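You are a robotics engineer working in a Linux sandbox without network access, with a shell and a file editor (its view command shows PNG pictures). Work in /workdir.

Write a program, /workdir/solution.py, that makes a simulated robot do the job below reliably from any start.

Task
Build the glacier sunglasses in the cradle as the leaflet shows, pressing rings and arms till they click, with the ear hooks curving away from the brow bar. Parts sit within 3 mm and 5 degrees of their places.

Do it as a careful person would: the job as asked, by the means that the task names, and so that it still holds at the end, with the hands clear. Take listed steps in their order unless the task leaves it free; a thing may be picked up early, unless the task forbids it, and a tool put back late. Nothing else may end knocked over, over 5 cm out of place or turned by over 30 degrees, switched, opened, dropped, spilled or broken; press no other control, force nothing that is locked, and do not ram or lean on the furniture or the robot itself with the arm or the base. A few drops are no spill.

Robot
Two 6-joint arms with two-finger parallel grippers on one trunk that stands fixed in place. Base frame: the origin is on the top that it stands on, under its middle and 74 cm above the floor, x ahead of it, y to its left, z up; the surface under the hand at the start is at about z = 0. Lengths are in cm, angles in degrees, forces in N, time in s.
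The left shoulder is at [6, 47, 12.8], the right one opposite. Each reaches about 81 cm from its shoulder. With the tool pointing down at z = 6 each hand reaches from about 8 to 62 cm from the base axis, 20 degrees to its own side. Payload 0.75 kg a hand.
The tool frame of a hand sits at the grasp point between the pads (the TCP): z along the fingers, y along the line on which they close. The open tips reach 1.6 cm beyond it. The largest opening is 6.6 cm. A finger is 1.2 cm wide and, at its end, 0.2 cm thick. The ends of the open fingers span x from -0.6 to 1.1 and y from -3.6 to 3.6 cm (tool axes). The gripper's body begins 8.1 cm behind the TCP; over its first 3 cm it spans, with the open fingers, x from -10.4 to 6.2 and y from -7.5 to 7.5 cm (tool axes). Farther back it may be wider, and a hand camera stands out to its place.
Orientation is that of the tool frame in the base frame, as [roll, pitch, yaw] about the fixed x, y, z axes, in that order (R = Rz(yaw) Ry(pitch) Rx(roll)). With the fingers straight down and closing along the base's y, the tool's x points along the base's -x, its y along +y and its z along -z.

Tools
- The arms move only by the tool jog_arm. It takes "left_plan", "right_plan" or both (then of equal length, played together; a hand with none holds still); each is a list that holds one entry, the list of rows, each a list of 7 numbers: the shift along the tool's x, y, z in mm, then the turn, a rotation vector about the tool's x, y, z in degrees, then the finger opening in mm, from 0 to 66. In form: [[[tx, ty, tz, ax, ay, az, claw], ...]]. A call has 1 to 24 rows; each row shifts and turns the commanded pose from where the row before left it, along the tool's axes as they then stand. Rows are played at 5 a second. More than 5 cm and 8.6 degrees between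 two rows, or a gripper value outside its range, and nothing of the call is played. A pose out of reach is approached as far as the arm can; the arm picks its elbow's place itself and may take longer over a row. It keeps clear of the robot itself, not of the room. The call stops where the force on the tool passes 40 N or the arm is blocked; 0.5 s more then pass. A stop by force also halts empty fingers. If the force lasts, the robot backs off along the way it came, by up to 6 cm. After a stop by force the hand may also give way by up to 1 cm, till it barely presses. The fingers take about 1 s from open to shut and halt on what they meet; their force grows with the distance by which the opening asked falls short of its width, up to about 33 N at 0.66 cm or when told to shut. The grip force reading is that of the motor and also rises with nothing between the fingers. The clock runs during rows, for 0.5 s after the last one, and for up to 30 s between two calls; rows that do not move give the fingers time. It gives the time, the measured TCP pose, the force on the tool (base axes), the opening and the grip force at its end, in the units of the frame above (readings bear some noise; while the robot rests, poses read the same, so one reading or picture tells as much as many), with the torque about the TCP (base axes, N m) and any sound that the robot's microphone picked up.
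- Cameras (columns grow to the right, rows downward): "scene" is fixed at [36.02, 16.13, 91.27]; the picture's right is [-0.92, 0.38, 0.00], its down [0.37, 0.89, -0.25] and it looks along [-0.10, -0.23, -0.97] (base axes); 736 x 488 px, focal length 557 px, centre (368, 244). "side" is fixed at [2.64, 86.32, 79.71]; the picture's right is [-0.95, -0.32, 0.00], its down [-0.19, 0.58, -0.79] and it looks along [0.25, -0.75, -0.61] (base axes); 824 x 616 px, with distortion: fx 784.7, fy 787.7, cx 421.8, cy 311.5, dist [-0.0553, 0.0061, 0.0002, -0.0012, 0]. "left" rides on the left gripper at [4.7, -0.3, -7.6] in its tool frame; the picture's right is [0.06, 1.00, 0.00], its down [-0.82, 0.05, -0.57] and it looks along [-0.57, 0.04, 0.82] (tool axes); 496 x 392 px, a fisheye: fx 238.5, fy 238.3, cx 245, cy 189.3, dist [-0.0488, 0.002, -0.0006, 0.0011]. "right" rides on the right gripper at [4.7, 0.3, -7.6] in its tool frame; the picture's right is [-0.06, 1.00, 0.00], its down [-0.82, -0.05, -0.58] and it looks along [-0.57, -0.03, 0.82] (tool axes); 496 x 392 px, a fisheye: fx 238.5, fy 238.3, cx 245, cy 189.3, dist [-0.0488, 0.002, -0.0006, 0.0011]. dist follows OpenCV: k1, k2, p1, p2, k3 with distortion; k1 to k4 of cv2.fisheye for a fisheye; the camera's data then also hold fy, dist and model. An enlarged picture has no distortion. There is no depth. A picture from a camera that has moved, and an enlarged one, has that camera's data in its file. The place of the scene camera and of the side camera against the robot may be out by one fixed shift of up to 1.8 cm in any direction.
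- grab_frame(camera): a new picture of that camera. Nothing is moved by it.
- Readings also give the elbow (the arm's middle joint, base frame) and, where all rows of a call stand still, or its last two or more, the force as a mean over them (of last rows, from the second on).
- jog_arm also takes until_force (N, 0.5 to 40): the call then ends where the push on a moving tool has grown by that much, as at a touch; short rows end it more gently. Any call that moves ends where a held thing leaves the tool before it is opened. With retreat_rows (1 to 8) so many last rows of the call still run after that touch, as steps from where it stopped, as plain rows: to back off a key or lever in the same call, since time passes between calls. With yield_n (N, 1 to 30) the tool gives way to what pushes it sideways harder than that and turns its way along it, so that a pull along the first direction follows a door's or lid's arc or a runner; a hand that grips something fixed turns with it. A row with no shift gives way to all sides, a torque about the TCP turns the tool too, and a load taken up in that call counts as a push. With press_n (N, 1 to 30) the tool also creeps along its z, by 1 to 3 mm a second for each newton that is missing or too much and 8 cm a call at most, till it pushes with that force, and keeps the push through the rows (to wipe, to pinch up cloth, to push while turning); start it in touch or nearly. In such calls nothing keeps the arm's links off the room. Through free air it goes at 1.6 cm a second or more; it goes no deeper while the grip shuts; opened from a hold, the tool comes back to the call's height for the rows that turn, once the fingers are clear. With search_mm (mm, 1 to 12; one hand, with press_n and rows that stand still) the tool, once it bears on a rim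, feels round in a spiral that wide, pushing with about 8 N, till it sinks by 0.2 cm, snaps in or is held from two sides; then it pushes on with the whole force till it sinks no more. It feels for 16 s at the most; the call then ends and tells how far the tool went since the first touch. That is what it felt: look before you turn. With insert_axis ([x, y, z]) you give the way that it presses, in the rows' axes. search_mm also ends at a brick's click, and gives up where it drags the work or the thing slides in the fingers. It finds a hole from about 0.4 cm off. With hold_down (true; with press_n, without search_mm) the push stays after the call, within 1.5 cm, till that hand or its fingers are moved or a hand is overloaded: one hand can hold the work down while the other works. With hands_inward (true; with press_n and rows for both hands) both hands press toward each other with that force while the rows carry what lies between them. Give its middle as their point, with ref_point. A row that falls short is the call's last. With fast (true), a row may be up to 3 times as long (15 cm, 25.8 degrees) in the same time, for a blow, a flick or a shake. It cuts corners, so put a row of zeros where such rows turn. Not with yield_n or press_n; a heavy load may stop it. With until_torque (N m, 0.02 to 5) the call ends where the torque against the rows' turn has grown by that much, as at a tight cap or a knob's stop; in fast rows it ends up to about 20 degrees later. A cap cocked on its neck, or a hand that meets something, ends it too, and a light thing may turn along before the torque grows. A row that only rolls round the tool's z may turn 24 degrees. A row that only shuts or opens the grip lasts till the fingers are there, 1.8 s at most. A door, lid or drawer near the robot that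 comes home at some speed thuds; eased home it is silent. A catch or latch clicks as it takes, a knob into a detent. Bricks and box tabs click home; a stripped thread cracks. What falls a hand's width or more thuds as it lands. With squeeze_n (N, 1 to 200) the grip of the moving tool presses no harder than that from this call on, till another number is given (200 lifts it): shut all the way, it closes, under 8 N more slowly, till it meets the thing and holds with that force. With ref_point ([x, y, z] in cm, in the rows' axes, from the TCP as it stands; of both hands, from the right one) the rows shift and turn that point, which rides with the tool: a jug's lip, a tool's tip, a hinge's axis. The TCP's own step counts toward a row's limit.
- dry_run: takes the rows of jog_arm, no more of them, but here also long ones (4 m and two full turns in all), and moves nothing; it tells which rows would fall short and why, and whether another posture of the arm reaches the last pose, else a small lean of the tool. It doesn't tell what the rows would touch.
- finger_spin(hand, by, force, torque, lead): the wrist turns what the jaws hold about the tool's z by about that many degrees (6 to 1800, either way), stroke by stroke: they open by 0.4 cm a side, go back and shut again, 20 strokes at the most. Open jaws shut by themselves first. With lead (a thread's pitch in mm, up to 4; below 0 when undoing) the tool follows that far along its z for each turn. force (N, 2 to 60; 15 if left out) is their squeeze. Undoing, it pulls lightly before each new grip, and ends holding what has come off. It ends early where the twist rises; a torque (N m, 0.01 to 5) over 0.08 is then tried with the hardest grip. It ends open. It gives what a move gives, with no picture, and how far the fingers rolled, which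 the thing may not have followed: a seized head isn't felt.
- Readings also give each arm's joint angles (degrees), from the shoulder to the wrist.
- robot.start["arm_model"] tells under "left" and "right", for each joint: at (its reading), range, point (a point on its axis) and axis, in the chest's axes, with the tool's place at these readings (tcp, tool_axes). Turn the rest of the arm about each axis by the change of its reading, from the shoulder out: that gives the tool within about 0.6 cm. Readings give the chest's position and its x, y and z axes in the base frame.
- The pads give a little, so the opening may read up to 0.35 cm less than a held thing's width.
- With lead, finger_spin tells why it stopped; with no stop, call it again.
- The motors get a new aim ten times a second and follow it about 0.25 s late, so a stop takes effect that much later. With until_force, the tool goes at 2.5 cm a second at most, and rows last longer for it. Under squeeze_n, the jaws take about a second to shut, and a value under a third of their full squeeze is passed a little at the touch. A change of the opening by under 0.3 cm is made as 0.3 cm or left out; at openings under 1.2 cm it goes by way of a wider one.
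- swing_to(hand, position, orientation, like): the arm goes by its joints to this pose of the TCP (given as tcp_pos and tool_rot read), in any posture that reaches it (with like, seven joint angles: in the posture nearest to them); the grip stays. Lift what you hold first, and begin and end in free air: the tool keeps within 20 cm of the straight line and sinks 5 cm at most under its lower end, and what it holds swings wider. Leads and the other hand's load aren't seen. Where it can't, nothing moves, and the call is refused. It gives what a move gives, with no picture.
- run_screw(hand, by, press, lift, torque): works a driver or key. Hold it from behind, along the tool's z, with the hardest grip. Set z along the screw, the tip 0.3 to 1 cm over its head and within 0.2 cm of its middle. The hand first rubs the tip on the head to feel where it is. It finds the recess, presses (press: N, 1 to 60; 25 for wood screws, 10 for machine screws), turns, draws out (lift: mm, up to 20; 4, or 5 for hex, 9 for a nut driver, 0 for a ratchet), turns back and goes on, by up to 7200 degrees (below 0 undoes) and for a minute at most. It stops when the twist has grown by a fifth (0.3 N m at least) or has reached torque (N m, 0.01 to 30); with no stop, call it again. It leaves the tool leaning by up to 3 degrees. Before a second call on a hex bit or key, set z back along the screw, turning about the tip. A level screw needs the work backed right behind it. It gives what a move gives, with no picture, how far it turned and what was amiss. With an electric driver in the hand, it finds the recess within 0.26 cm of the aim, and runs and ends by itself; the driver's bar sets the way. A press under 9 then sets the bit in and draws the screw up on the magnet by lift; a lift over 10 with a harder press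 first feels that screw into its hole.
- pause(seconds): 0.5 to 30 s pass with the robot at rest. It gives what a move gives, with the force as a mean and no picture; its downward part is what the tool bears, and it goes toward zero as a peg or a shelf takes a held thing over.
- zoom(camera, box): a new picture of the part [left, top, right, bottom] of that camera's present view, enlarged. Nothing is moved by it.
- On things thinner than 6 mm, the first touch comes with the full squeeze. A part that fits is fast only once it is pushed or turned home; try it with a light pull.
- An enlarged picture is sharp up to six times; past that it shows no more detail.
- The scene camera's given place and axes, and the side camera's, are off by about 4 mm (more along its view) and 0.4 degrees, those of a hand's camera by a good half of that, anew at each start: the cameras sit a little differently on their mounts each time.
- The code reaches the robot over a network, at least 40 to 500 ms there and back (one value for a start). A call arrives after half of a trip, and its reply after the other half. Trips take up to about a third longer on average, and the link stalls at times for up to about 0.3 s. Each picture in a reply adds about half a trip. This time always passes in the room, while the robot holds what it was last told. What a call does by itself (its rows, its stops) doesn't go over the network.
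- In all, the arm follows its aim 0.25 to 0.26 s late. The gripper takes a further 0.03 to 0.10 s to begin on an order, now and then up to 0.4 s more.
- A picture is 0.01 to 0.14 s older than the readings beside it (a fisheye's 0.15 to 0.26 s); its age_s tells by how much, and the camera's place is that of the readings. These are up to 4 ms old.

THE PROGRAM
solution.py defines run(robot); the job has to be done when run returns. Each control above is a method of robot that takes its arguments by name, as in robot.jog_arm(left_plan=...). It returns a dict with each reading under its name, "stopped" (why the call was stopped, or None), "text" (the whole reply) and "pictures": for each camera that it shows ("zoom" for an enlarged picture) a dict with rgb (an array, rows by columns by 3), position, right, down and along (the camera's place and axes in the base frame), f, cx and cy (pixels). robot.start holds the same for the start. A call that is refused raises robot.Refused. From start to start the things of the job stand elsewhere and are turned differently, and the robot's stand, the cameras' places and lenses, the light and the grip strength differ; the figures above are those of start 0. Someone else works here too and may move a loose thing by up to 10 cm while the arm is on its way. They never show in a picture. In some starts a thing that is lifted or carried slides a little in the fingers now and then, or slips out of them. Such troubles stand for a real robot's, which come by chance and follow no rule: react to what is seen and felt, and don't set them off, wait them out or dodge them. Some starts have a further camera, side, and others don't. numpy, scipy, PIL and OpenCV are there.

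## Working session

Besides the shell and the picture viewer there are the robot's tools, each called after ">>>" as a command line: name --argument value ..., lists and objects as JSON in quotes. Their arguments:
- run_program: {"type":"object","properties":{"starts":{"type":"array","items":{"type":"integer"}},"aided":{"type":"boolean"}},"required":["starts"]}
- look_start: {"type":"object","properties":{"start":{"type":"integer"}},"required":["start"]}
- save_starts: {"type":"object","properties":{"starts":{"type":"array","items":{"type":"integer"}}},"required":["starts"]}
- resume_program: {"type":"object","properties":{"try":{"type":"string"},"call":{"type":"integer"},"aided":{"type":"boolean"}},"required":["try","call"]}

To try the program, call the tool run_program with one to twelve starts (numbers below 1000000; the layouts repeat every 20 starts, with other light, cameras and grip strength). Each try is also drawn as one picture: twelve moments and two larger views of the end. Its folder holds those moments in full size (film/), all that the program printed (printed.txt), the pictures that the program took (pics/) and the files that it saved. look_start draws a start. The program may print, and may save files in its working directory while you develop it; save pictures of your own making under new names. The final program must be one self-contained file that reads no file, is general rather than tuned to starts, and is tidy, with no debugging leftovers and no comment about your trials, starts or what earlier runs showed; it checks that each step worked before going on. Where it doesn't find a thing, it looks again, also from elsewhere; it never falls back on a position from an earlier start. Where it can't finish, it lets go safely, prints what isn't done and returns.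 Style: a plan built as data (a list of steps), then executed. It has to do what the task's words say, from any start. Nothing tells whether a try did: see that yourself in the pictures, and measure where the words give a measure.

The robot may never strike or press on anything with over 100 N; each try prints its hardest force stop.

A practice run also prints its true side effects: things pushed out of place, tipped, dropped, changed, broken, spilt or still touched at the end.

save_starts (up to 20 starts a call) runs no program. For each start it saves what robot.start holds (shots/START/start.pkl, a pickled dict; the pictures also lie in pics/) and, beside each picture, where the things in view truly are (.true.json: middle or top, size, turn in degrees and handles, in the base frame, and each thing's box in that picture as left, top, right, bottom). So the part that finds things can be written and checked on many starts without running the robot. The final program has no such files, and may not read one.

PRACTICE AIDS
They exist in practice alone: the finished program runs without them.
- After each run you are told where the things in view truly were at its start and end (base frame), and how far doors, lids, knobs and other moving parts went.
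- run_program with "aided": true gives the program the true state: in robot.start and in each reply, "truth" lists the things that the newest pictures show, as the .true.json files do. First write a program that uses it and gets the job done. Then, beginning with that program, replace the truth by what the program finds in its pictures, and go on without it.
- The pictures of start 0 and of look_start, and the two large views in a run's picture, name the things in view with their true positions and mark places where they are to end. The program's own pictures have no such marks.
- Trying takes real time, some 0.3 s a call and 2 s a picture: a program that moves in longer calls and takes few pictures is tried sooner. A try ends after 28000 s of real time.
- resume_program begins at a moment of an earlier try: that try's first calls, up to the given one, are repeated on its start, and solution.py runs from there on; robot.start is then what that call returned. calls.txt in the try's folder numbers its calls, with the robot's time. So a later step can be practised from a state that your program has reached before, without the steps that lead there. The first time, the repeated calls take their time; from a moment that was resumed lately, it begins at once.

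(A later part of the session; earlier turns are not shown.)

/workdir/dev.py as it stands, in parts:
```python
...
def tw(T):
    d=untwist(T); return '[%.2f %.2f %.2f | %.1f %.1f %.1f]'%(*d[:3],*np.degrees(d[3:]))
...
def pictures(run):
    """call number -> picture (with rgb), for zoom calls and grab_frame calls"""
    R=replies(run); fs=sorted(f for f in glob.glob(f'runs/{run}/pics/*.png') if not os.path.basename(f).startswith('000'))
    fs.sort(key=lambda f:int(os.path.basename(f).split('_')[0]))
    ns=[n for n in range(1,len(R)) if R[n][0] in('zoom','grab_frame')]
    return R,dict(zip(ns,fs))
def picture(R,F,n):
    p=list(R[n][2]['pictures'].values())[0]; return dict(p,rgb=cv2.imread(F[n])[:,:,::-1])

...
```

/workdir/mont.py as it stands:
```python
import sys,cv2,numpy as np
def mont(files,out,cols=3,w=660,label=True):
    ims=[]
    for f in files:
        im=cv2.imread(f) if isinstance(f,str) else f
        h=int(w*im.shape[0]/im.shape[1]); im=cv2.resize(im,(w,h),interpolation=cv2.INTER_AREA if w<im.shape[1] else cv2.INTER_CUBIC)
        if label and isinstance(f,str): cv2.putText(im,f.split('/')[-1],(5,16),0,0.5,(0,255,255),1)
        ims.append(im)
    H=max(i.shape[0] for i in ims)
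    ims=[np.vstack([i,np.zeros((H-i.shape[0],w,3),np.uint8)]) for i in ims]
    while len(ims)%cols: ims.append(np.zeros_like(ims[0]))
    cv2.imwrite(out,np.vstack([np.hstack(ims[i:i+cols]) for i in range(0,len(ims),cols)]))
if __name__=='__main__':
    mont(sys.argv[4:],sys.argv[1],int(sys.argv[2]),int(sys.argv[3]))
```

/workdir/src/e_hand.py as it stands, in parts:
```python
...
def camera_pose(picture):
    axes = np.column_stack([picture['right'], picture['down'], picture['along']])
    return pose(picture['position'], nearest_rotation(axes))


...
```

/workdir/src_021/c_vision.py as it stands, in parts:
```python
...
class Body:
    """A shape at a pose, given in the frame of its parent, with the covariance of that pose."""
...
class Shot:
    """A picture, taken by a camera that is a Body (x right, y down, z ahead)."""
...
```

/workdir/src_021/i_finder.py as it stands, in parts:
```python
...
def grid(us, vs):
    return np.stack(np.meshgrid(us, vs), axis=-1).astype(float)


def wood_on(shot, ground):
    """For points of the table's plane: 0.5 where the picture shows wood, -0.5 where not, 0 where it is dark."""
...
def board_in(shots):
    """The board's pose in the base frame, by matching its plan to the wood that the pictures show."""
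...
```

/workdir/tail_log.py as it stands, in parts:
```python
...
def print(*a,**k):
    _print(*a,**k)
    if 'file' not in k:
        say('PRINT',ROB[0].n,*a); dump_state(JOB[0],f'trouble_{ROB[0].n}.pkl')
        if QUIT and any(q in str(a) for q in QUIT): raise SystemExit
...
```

View /workdir/pics/m1.png

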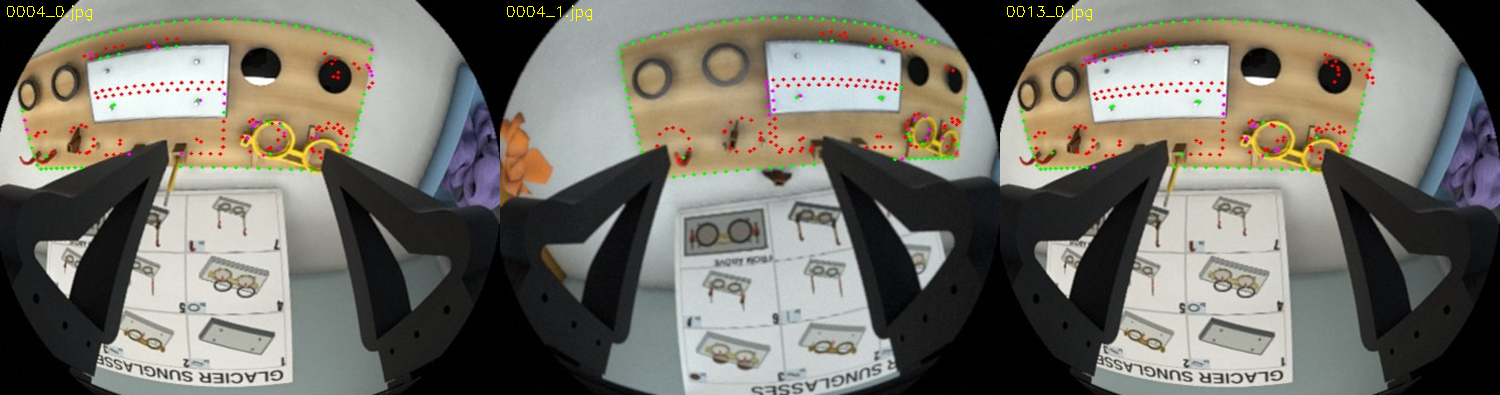

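```bash
cd /workdir && cat > an41.py <<'E'
from dev import *
import sys
ims=[]
for run in sys.argv[1:]:
    R,F=pictures(run); p=picture(R,F,1); s=Shot(p,Body('camera',None,camera_pose(p)))
    B=board_in([s]); print(run,tw(B))
    xs, ys = np.arange(0, 61), np.arange(-50, 51)
    w=wood_on(s,grid(xs,ys)); w=cv2.resize(((w.T+.5)*255).astype(np.uint8),None,fx=7,fy=8,interpolation=cv2.INTER_NEAREST)[::-1,::-1]
    ims.append(np.hstack([s.rgb[:,:,::-1].astype(np.uint8),cv2.resize(np.dstack([w]*3),(707,s.rgb.shape[0]))]))
cv2.imwrite('pics/m1.png',np.vstack(ims))
E
python an41.py 021_start44; ls shots | tr '\n' ' '; cat an15.py | head -30
```

```text
021_start44 [37.00 4.00 0.00 | 0.0 0.0 180.0]
0 1 10 11 12 13 14 15 16 17 18 19 2 3 4 5 6 7 8 9 from dev import *
import fake,json,time,sys
exec(open('tail_dev.py').read().replace("Scene.study=study",""))
realfit=fit; ims=[]; out={}
SEATS={'lens':[(-2,12.5,1.8),(-2,21.5,1.8)],'ring':[(-2,-13.5,1.6),(-2,-22.5,1.6)],'arm':[(9.7,3,.6),(9.7,-3,.6)],'hook':[(9.12,-20,1.5),(9.12,-24.5,1.5)]}
for st in map(int,sys.argv[1:]):
    r=fake.setup(globals(),st); fit=realfit; sc=Scene(r); t=time.time()
    c=[t for t in r.start['truth'] if t['name']=='frame cradle'][0]['centre']; o=np.array([c[0],c[1],0]); msg=f'{st}: '
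    p=r.start['pictures']['scene']; B=board_in([Shot(p,Body('c',None,camera_pose(p)))])
    for k,v in SEATS.items():
        for at in v: b=Body(k,SHAPES[k],pose(at)); b.loosen(.05,1); sc.parts.append(b)
    for h in sc.hands:
        h.mount=inv(B); h.absorb(r.start); h.doubt[12:,12:]*=4
    for h in sc.hands:
        for k in range(2): F=sc.study([(h,h.first_shot)])
        msg+=' %.2f'%F.share(sc.board)
    print(msg); new=[]
    for name in ('frame','shield','shield'):
        part=Body(name,SHAPES[name]); t=time.time()
        E=[Evidence(h.first_shot,MATERIALS[part.shape.material[0]],sc.bodies(),1) for h in sc.hands]
        if len(new)<2: ims+=[np.repeat(((e.map+1)*127).astype(np.uint8)[...,None],3,2)[:260] for e in E]
        P=sorted([p for e in E for p in e.patches()],key=lambda p:-p[0]); seeds=[]
        for a,at in P:
            if a>.5 and all(np.linalg.norm(at-s)>2.5 for s in seeds): seeds.append(at)
        G=sorted([guesses(part,E,at,.3*part.shape.half.max()+.4)[0] for at in seeds[:5]],key=lambda g:-g[0])
        if not G: print('  none'); continue
        if name=='shield': print('     ',[(round(g[0],1),round(g[1][2,2],1)) for g in guesses(part,E,apply(G[0][1],part.shape.middle),1)[::3]])
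        part.local=G[0][1]; part.loosen(.3,8); F=fit([h.first_shot for h in sc.hands],sc.bodies()+[part],[part],spacing=3); sc.parts.append(part); new.append(part)
        tr=min([t for t in r.start['truth'] if NAMES.get(t['name'])==name],key=lambda t:np.linalg.norm(t['centre']-o-part.middle))
        print('  ',name,np.array([p[0] for p in P[:5]]).round(1),np.array([g[0] for g in G]).round(1),'%.2f'%F.share(part),'err',(part.middle-tr['centre']+o).round(1),'z',part.T[:3,2].round(1),'yaw %.0f'%np.degrees(np.arctan2(part.T[1,0],part.T[0,0])),tr['yaw']+90,tr['size'][2],'%.0fs'%(time.time()-t))
```

View /workdir/pics/m1.png

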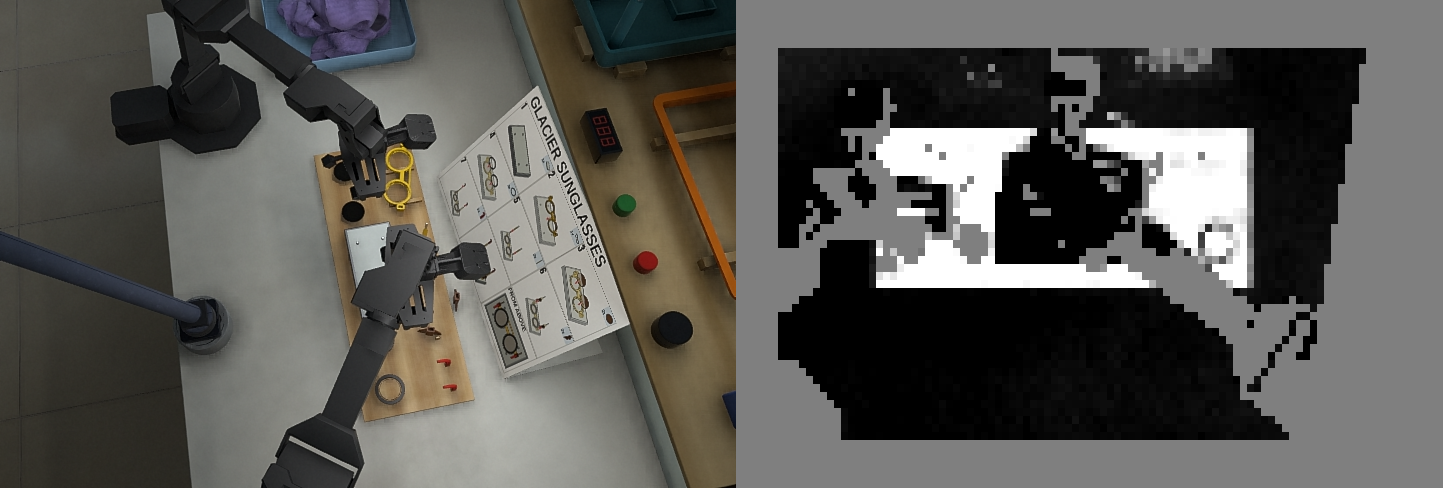

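```bash
cd /workdir && wc -l src/*.py && ls runs | tail -30
```

```text
   216 src/a_geometry.py
   100 src/b_shapes.py
   262 src/c_vision.py
    85 src/d_chain.py
   163 src/e_hand.py
   136 src/f_scene.py
   206 src/g_motion.py
   254 src/h_grasps.py
   266 src/i_finder.py
   295 src/j_skills.py
   243 src/k_plan.py
    93 src/kin0.py
  2319 total
015_start6
015_start9
016_start1
017_start1
018_start20
018_start21
018_start22
018_start23
018_start26
018_start27
018_start28
018_start31
018_start33
018_start37
018_start38
018_start39
019_start22
020_start22
021_start41
021_start42
021_start44
021_start45
021_start49
021_start50
021_start52
021_start53
021_start54
021_start55
021_start56
021_start57
```

```bash
cd /workdir && cat src/f_*.py
```

```text
# ---------------------------------------------------------------------------
# The scene: what stands where, kept up to date by looking
# ---------------------------------------------------------------------------

# Room (cm) that each piece of a hand keeps from things, beyond what a move asks for.
SLACK = {SHAPES['palm']: 0.6, SHAPES['forearm']: 1.5}
HANDS_APART = 2.0


def separation(a, A, b, B, within):
    """Distance between the shapes a and b at the poses A and B, at most within."""
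    V = inv(B) @ A
    if (np.abs(apply(V, a.middle) - b.middle) > b.half + np.abs(V[:3, :3]) @ a.half + within).any():
        return within
    return min(b.distance(apply(V, a.points), within).min(), a.distance(apply(inv(V), b.points), within).min())


class Scene:
    def __init__(self, robot, kinds):
        self.robot = robot
        self.hands = [Hand(robot, side) for side in ('left', 'right')]
        for hand, partner in zip(self.hands, self.hands[::-1]):
            hand.partner = partner
        self.board = Body('board', SHAPES['board'])
        self.fixtures = [self.board] + [Body(name, SHAPES[name], matched=False) for name in ('table', 'leaflet')]
        self.cradle = Body('cradle', SHAPES['cradle'], freedom=LEVEL)
        self.stock = [Body(kind, SHAPES[kind]) for kind in kinds]
        self.parts = []     # the cradle, and those of the stock whose places are known
        self.ghosts = {}    # where the others were last believed to be, to keep clear of

    def bodies(self):
        return self.fixtures + self.parts + [body for hand in self.hands for body in hand.bodies]

    def holder(self, part):
        return next((hand for hand in self.hands if part.parent is hand.tool), None)

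    def riders(self, part):
        """A part and all that sits on it."""
        return [other for other in self.stock if part in other.lineage()]

    def forget(self, part):
        for other in self.riders(part):
            if other in self.parts:
                self.parts.remove(other)
                self.ghosts[other] = Body(other.name, other.shape, other.T)

    def rest(self):
        self.hands[0].take_in(self.robot.pause(seconds=0.5))

    def look(self, hands, focus=None, radius=None):
        """Take a whole picture with each hand, and an enlarged one of the focus, and fit to them all."""
        self.rest()
        shots = [(hand, hand.shot()) for hand in hands]
        return self.study(shots + [(hand, hand.shot(focus, radius)) for hand in hands if focus is not None])

    def freeze(self, shot):
        """Keep a picture for later use, with its camera and the hands as they stand now."""
        shot.camera = Body('camera', None, shot.camera.T)
        shot.screens = [Body(body.name, body.shape, body.T) for hand in self.hands for body in hand.bodies]
        return shot

    def study(self, shots):
        """Fit to (hand, shot) pairs; what fits badly is given more play and fitted again."""
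        hands = [hand for hand in self.hands if any(hand is h for h, _ in shots)]
        free = [hand.tool for hand in hands] + self.parts
        for part in set(self.parts) - {self.cradle}:
            part.loosen(0.01, 0.15)
        kept = [(part.local, part.doubt) for part in self.parts]
        best, poor = None, []
        for widen in (0, 1, 3):
            for part, (local, doubt) in zip(self.parts, kept):
                part.local, part.doubt = local, doubt
                if part in poor:
                    part.loosen(0.12 * widen, 2.5 * widen)
            for hand in hands:
                if self.board in poor:
                    hand.doubt[12:, 12:] += np.diag(2 * widen * REST_SPREAD) ** 2
                hand.expect()
            result = fit([shot for _, shot in shots], self.bodies(), free)
            if best is None or result.hits > 1.04 * best[0].hits:
                best = result, [(body.local, body.doubt) for body in free], [hand.doubt.copy() for hand in hands]
            poor = [body for body, n in best[0].sought.items()
                    if n >= 25 and best[0].share(body) < 0.55 and body is not self.cradle]
            if not poor:
                break
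        result, poses, doubts = best
        trusted = result.hits >= 30 and result.overall >= 0.4
        for body, (local, doubt) in zip(free, poses) if trusted else zip(self.parts, kept):
            body.local, body.doubt = local, doubt
        for hand, doubt in zip(hands, doubts):
            hand.doubt = doubt
            hand.learn() if trusted else hand.expect()
        for part in self.parts:
            if trusted and result.sought[part] >= 15:
                part.missed = part.missed + 1 if result.share(part) < 0.3 else 0
        return result if trusted else Fit(result.shots)

    def jolt(self, size=1):
        """Allow for the board and the cradle having slid under a touch."""
        self.cradle.loosen(0.04 * size, 0.2 * size)
        for hand in self.hands:
            A = adjoint(inv(hand.base)) * np.r_[0.08, 0.08, 0, 0, 0, np.radians(0.2)] * size
            hand.doubt[:6, :6] += A @ A.T

    def in_sight(self, eye, focus, size, bodies):
        """Whether nothing hides what lies within size of the focus."""
        targets = focus + 0.6 * size * np.vstack([np.zeros(3), np.eye(3), -np.eye(3)[:2]])
        distance = np.linalg.norm(focus - eye)
        for body in bodies:
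            V = inv(body.T)
            if body.shape.cast(apply(V, eye), unit(targets - eye) @ V[:3, :3].T)[0].min() < distance - 3 * size:
                return False
        return True

    def clearance(self, outline, ignore=(), within=1.5):
        """Least room between the (shape, pose) pairs of an outline and the things of the scene."""
        least = within
        ghosts = [ghost for part, ghost in self.ghosts.items() if part not in self.parts]
        for body in self.fixtures + self.parts + ghosts:
            if body not in ignore and all(other.name != 'tool' for other in body.lineage()):
                B = body.T
                for shape, T in outline:
                    slack = SLACK.get(shape, 0)
                    least = min(least, separation(shape, T, body.shape, B, within + slack) - slack)
        return least

    def room(self, hand, q, width=None, within=1.5):
        """Least room around a hand and what it holds, in a posture."""
        outline = hand.outline_at(q, hand.width if width is None else width)
        moved = hand.true_pose(q) @ inv(hand.tool.T)
        outline += [(part.shape, moved @ part.T) for part in self.parts if hand.tool in part.lineage()]
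        least = self.clearance(outline, (), within)
        for body in hand.partner.bodies + [part for part in self.parts if hand.partner.tool in part.lineage()]:
            for shape, T in outline:
                least = min(least, separation(shape, T, body.shape, body.T, within + HANDS_APART) - HANDS_APART)
        return least
```

```bash
cd /workdir && cat src/a_*.py src/b_*.py
```

```text
import itertools
import re
from collections import Counter
from dataclasses import dataclass, field, replace

import cv2
import numpy as np
from scipy.linalg import block_diag
from scipy.spatial import ConvexHull
from scipy.spatial.transform import Rotation

# ---------------------------------------------------------------------------
# Poses (4 x 4 matrices; lengths in cm)
# ---------------------------------------------------------------------------

X, Y, Z = np.eye(3)
LEVEL = np.array([1, 1, 1e-3, 1e-3, 1e-3, 1])    # the freedom of a thing that lies on a level top


def pose(p=(0, 0, 0), R=None):
    T = np.eye(4)
    T[:3, 3] = p
    if R is not None:
        T[:3, :3] = R
    return T


def inv(T):
    return pose(-T[:3, :3].T @ T[:3, 3], T[:3, :3].T)


def apply(T, P):
    return np.asarray(P, float) @ T[:3, :3].T + T[:3, 3]


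def rot(v):
    return cv2.Rodrigues(np.array(v, float))[0]


def rotvec(R):
    v = np.array([R[2, 1] - R[1, 2], R[0, 2] - R[2, 0], R[1, 0] - R[0, 1]]) / 2
    sine, cosine = np.sqrt(v @ v), (R[0, 0] + R[1, 1] + R[2, 2] - 1) / 2
    if cosine < -0.99:
        return Rotation.from_matrix(R).as_rotvec()
    return v * np.arctan2(sine, cosine) / max(sine, 1e-12)


def turn(axis, degrees):
    return rot(np.radians(degrees) * np.asarray(axis, float))


def twist(d):
    """The pose that shifts by d[:3] and turns by the rotation vector d[3:]."""
    return pose(d[:3], rot(d[3:]))


def untwist(T):
    return np.r_[T[:3, 3], rotvec(T[:3, :3])]


def levelled(T):
    """What is left of a pose if it can only slide and turn on the level."""
    return twist(untwist(T) * LEVEL)


def adjoint(T):
    """The matrix that takes a small twist in the frame T to the frame that T is given in."""
    R = T[:3, :3]
    return np.block([[R, np.cross(T[:3, 3], R.T).T], [np.zeros((3, 3)), R]])


def shifted(T, d):
    return pose(d) @ T


def unit(v):
    v = np.asarray(v, float)
    return v / np.maximum(np.linalg.norm(v, axis=-1, keepdims=True), 1e-12)


def nearest_rotation(M):
    u, _, v = np.linalg.svd(M)
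    return u @ v


def angle_between(a, b):
    return np.degrees(np.arccos(np.clip(unit(a) @ unit(b), -1, 1)))


def swing(axis, a, b):
    """The angle (radians) about an axis that brings the vector a nearest to b."""
    return np.arctan2(np.linalg.det([axis, a, b]), a @ b - (axis @ a) * (axis @ b))


def gap(A, B):
    """Distance (cm) and angle (degrees) between two poses."""
    d = untwist(inv(A) @ B)
    return np.linalg.norm(d[:3]), np.degrees(np.linalg.norm(d[3:]))


def blend(A, B, s):
    return pose(A[:3, 3] + s * (B[:3, 3] - A[:3, 3]),
                rot(s * rotvec(B[:3, :3] @ A[:3, :3].T)) @ A[:3, :3])


def line(A, B, stride):
    """Poses from A to B, at most stride (cm) and 2.5 times as many degrees apart."""
    distance, angle = gap(A, B)
    n = max(1, int(np.ceil(max(distance, 0.4 * angle) / stride)))
    return [blend(A, B, (k + 1) / n) for k in range(n)]


def tool_axes(yaw, tilt=0.0):
    """Fingers down, then leaning by tilt toward the compass direction yaw."""
    return turn(Z, yaw) @ turn(Y, -tilt) @ np.diag([-1.0, 1.0, -1.0])


# ---------------------------------------------------------------------------
# Shapes: unions of convex pieces
# ---------------------------------------------------------------------------

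class Shape:
    """A rigid shape made of convex pieces, each given as (corner points, material)."""

    def __init__(self, pieces, grain=0.2):
        self.corners = np.vstack([v for v, _ in pieces])
        self.material = np.array([MATERIALS.index(m) for _, m in pieces])
        self.low = np.array([v.min(0) for v, _ in pieces])
        self.high = np.array([v.max(0) for v, _ in pieces])
        self.centre = (self.low + self.high) / 2
        self.radius = np.array([np.linalg.norm(v - c, axis=1).max()
                                for (v, _), c in zip(pieces, self.centre)])
        planes, edges, normals, first = [], [], [], 0
        for k, (v, _) in enumerate(pieces):
            hull = ConvexHull(v)
            eq = hull.equations
            planes.append(eq[np.unique(eq.round(5) + 0.0, axis=0, return_index=True)[1]])
            for i, (face, neighbours) in enumerate(zip(hull.simplices, hull.neighbors)):
                for n, j in enumerate(neighbours):
                    if j > i and eq[i, :3] @ eq[j, :3] < 0.99995:
                        edges.append([*(np.delete(face, n) + first), k])
                        normals.append([eq[i, :3], eq[j, :3]])
            first += len(v)
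        most = max(map(len, planes))
        self.planes = np.array([np.resize(p, (most, 4)) for p in planes])
        self.edges, self.normals = np.array(edges), np.array(normals)
        self.middle = (self.corners.min(0) + self.corners.max(0)) / 2
        self.half = np.ptp(self.corners, axis=0) / 2
        lines = [np.linspace(a, b, 2 + int(np.linalg.norm(b - a) / grain))
                 for a, b in self.corners[self.edges[:, :2]]]
        points = np.vstack([self.corners] + lines)
        self.points = points[np.unique((points / grain).round(), axis=0, return_index=True)[1]]

    def cast(self, eye, rays):
        """Distance to the first hit of each ray, and the piece that is hit."""
        to = self.centre - eye
        along = rays @ to.T
        near = (to ** 2).sum(1) - along ** 2 < self.radius ** 2
        ray, piece = np.nonzero(near & (along > -self.radius))
        planes = self.planes[piece]
        slope = np.einsum('nkj,nj->nk', planes[..., :3], rays[ray])
        slope[np.abs(slope) < 1e-12] = 1e-12
        t = -(planes[..., :3] @ eye + planes[..., 3]) / slope
        enter = np.where(slope < 0, t, -np.inf).max(1, initial=-np.inf)
        hit = (enter < np.where(slope > 0, t, np.inf).min(1, initial=np.inf)) & (enter > 0)
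        order = np.flatnonzero(hit)[np.argsort(-enter[hit])]
        depth, which = np.full(len(rays), np.inf), np.zeros(len(rays), int)
        depth[ray[order]], which[ray[order]] = enter[order], piece[order]
        return depth, which

    def distance(self, P, within=3.0):
        """Rough distance of each point from the shape, negative inside, at most within."""
        out = np.full(len(P), float(within))
        near = np.flatnonzero((np.abs(P - self.middle) < self.half + within).all(1))
        if len(near):
            outside = (np.maximum(P[near, None] - self.high, self.low - P[near, None])).max(2)
            point, piece = np.nonzero(outside < within)
            planes = self.planes[piece]
            d = np.einsum('nkj,nj->nk', planes[..., :3], P[near[point]]) + planes[..., 3]
            np.minimum.at(out, near[point], np.maximum(d.max(1), outside[point, piece]))
        return out

    def outline(self, eye):
        """Edges that part a face turned toward the eye from one turned away."""
        facing = np.einsum('nkj,nj->nk', self.normals, eye - self.corners[self.edges[:, 0]]) > 0
        return self.edges[facing[:, 0] != facing[:, 1]]


def section(z, wide_x, wide_y, corner=0.0, at=(0, 0)):
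    """A level rectangle, with rounded corners if a corner radius is given."""
    arc = [(0, 0)] if corner == 0 else [(0, 1), (0.293, 0.293), (1, 0)]
    return np.array([(at[0] + sx * (wide_x / 2 - a * corner), at[1] + sy * (wide_y / 2 - b * corner), z)
                     for sx in (-1, 1) for sy in (-1, 1) for a, b in arc])


def box(z0, z1, wide_x, wide_y, corner=0.0, at=(0, 0)):
    return np.vstack([section(z, wide_x, wide_y, corner, at) for z in (z0, z1)])


def circle(z, radius, at=(0, 0), n=40):
    a = np.arange(n) * 2 * np.pi / n
    radius *= 1 + (np.pi / n) ** 2 / 3
    return np.c_[at[0] + radius * np.cos(a), at[1] + radius * np.sin(a), np.full(n, z)]


def disc(z0, z1, radius, at=(0, 0), n=40):
    return np.vstack([circle(z, radius, at, n) for z in (z0, z1)])


def tube(z0, z1, inner, outer, at=(0, 0), n=36):
    rims = np.array([circle(z, r, at, n) for z in (z0, z1) for r in (inner, outer)])
    return [np.vstack([rims[:, i - 1], rims[:, i]]) for i in range(n)]


def of(material, *pieces):
    return [(np.asarray(p, float), material) for p in pieces]
# ---------------------------------------------------------------------------
# What the things look like. The world's frame is fixed to the board, under the cradle's middle,
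# with x toward the brow bar's side; each part's frame is upright when it is built in.
# ---------------------------------------------------------------------------

COLOURS = {'room': (140, 134, 120), 'table': (146, 136, 118), 'wood': (150, 115, 72), 'mat': (188, 182, 164),
           'steel': (75, 73, 68), 'yellow': (158, 122, 20), 'glass': (12, 11, 9), 'grey': (54, 50, 45),
           'brown': (58, 30, 12), 'red': (105, 24, 15), 'finger': (25, 23, 20), 'paper': (170, 160, 143),
           'chrome': (75, 73, 68)}
SHADE = {'steel': 0.35, 'chrome': 0.35, 'mat': 0.15, 'glass': 0.4, 'room': 0.4, 'paper': 0.2, 'table': 0.25}
MATERIALS = list(COLOURS)
BOTH = (1, -1)

BOARD_TOP, MAT_TOP = 0.6, 2.6
RIM_Y, RIM_TOP, LIP_TOP = 3.6, 0.6, 0.2
SOCKET_X, SOCKET_Y, SOCKET_TOP = 0.8, 7.05, 1.2
ARM_LENGTH, TENON, HOOK_DEPTH = 11.5, 0.78, 1.88
FINGERTIP = 1.6


def board_shape():
    return Shape(
        of('wood', box(0, BOARD_TOP, 20, 54, at=(2.5, 0)),
           *[box(BOARD_TOP, 3.1, 2.0, 1.6, 0.1, (9.7, 3 * s)) for s in BOTH],
           *[disc(BOARD_TOP, 1.6, 2.2, (-2, y), 20) for y in (-13.5, -22.5)],
           *[box(BOARD_TOP, 1.4, 0.8, 0.6, at=(9.1, y)) for y in (-20, -24.5)],
           *[box(BOARD_TOP, 1.9, 0.8, 0.35, at=(8.5, y)) for y in (-10, -15)],
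           *[box(BOARD_TOP, 1.5, 6.6, 0.7, at=(8.5, y)) for y in (13, 20)])
        + of('steel', *[disc(BOARD_TOP, 1.8, 1.4, (-2, y), 20) for y in (12.5, 21.5)]), grain=0.3)


def cradle_shape():
    block = np.vstack([section(BOARD_TOP, 9, 18, 0.2), section(2.3, 9, 18, 0.2),
                       section(2.44, 8.88, 17.88, 0.14), section(2.5, 8.6, 17.6)])
    pins = [np.vstack([disc(MAT_TOP, 2.95, 0.3, at, 12), circle(3.2, 0.15, at, 12)])
            for at in itertools.product((2.45, -2.45), (5.52, -5.52))]
    return Shape(of('mat', box(2.5, MAT_TOP, 8, 17)) + of('chrome', block) + of('steel', *pins), grain=0.3)


def frame_shape():
    pieces = [box(0, 0.5, 0.66, 2.2, at=(0.74, 0)), box(0, 0.33, 0.28, 4.4, at=(2.31, 0))]
    for s in BOTH:
        pieces += tube(LIP_TOP, RIM_TOP - 0.04, 2.35, 2.75, (0, s * RIM_Y))
        pieces += tube(0, LIP_TOP, 2.08, 2.74, (0, s * RIM_Y))
        pieces += [box(0, SOCKET_TOP, 1.5, 1.0, 0.19, (SOCKET_X, s * SOCKET_Y)),
                   box(0.1, 0.6, 0.8, 0.5, at=(SOCKET_X, s * 6.35))]
    return Shape(of('yellow', *pieces))


def arm_shape():
    blade = np.vstack([box(TENON, 8.59, 0.89, 0.4, 0.08), section(9.37, 0.43, 0.23, 0.06)])
    tip = np.vstack([box(9.37, ARM_LENGTH - 0.15, 0.4, 0.2, 0.04), section(ARM_LENGTH, 0.22, 0.08)])
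    return Shape(of('yellow', blade) + of('steel', tip, box(0, TENON, 0.6, 0.3, 0.04)))


def shield_shape():
    wings = [(s * x, y, z) for s in BOTH for y in (0.11, -0.11) for x, z in ((2.25, 0), (1.97, 1.15), (0.7, 2.8))]
    return Shape(of('brown', box(0, 3.0, 1.39, 0.9, 0.17), wings))


def hook_shape():
    bend = [circle(0, 0.33 - 0.1 * a / 90, n=10) @ turn(Y, -a).T + (-2.19, 0, 1.98) + 2.19 * turn(Y, -a) @ X
            for a in range(0, 91, 15)]
    return Shape(of('red', box(0, 2.14, 0.86, 0.65, 0.17), *map(np.vstack, zip(bend, bend[1:]))))


def finger_shape(side):
    """A finger in the tool's frame, with its pad at y = 0."""
    wedge = [(x, y, FINGERTIP) for x in (-0.45, 0.6) for y in (0, 0.15)]
    wedge += [(1.72, 0.52, -3.9), (1.72, 2.38, -3.9)] + [(x, y, -5.8) for x in (-2.82, 1.6) for y in (0.69, 2.54)]
    knuckle = [(x, y, z) for y in (0.6, 2.56)
               for x, z in ((1.6, -3.9), (2.35, -4.45), (2.6, -5.1), (2.4, -5.7), (1.8, -6.15), (0, -5))]
    root = box(-8.1, -5.7, 4.7, 1.9, at=(-0.48, 1.62))
    return Shape(of('finger', *[np.array(p) * (1, side, 1) for p in (wedge, knuckle, root)]), grain=0.3)


def palm_shape():
    """The gripper's body with its rail, its cameras and the wrist."""
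    return Shape(of('finger', box(-11.2, -8.1, 5.6, 15, at=(-0.4, 0)), box(-10.5, -7.5, 4, 2.8, at=(4.3, 0)),
                    box(-13.5, -8.1, 5.5, 5, at=(-8.2, 0)), box(-14, -10.5, 7, 4, at=(-4.5, 0)),
                    box(-23, -11, 6.5, 7.5)), grain=0.8)


SHAPES = {
    'board': board_shape(), 'cradle': cradle_shape(), 'frame': frame_shape(), 'arm': arm_shape(),
    'shield': shield_shape(), 'hook': hook_shape(), 'lens': Shape(of('glass', disc(0, 0.2, 2.25, n=48))),
    'ring': Shape(of('grey', *tube(0.33, 0.5, 2.05, 2.64), *tube(0, 0.33, 2.07, 2.28))),
    'table': Shape(of('table', box(-2, 0, 80, 150)), grain=50),
    'leaflet': Shape(of('paper', np.r_[section(0, 20, 56, at=(26.3, 0)), section(27, 1, 56, at=(35, 0))]), grain=3),
    'finger+': finger_shape(1), 'finger-': finger_shape(-1), 'palm': palm_shape(),
    'forearm': Shape(of('finger', box(-33, 0, 6, 6)), grain=2),
}

UPRIGHT, FLAT, OVERTURNED = np.eye(3), turn(X, 90), turn(X, 180)
# The ways in which each part can come to rest, the usual one first.
RESTS = {'frame': [UPRIGHT, OVERTURNED], 'lens': [UPRIGHT], 'ring': [UPRIGHT, OVERTURNED],
         'arm': [UPRIGHT, FLAT, turn(Y, 90)], 'shield': [UPRIGHT, FLAT, OVERTURNED], 'hook': [UPRIGHT, FLAT, FLAT.T]}
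# The board's stands for parts: where a part sits on each, and how far it has to be lifted off.
STANDS = {'lens': [((-2, y, 1.8), 0.0) for y in (12.5, 21.5)], 'ring': [((-2, y, 1.6), 0.4) for y in (-13.5, -22.5)],
          'arm': [((9.7, y, BOARD_TOP), 2.5) for y in (3, -3)], 'hook': [((9.12, y, 1.45), 1.0) for y in (-20, -24.5)]}
```

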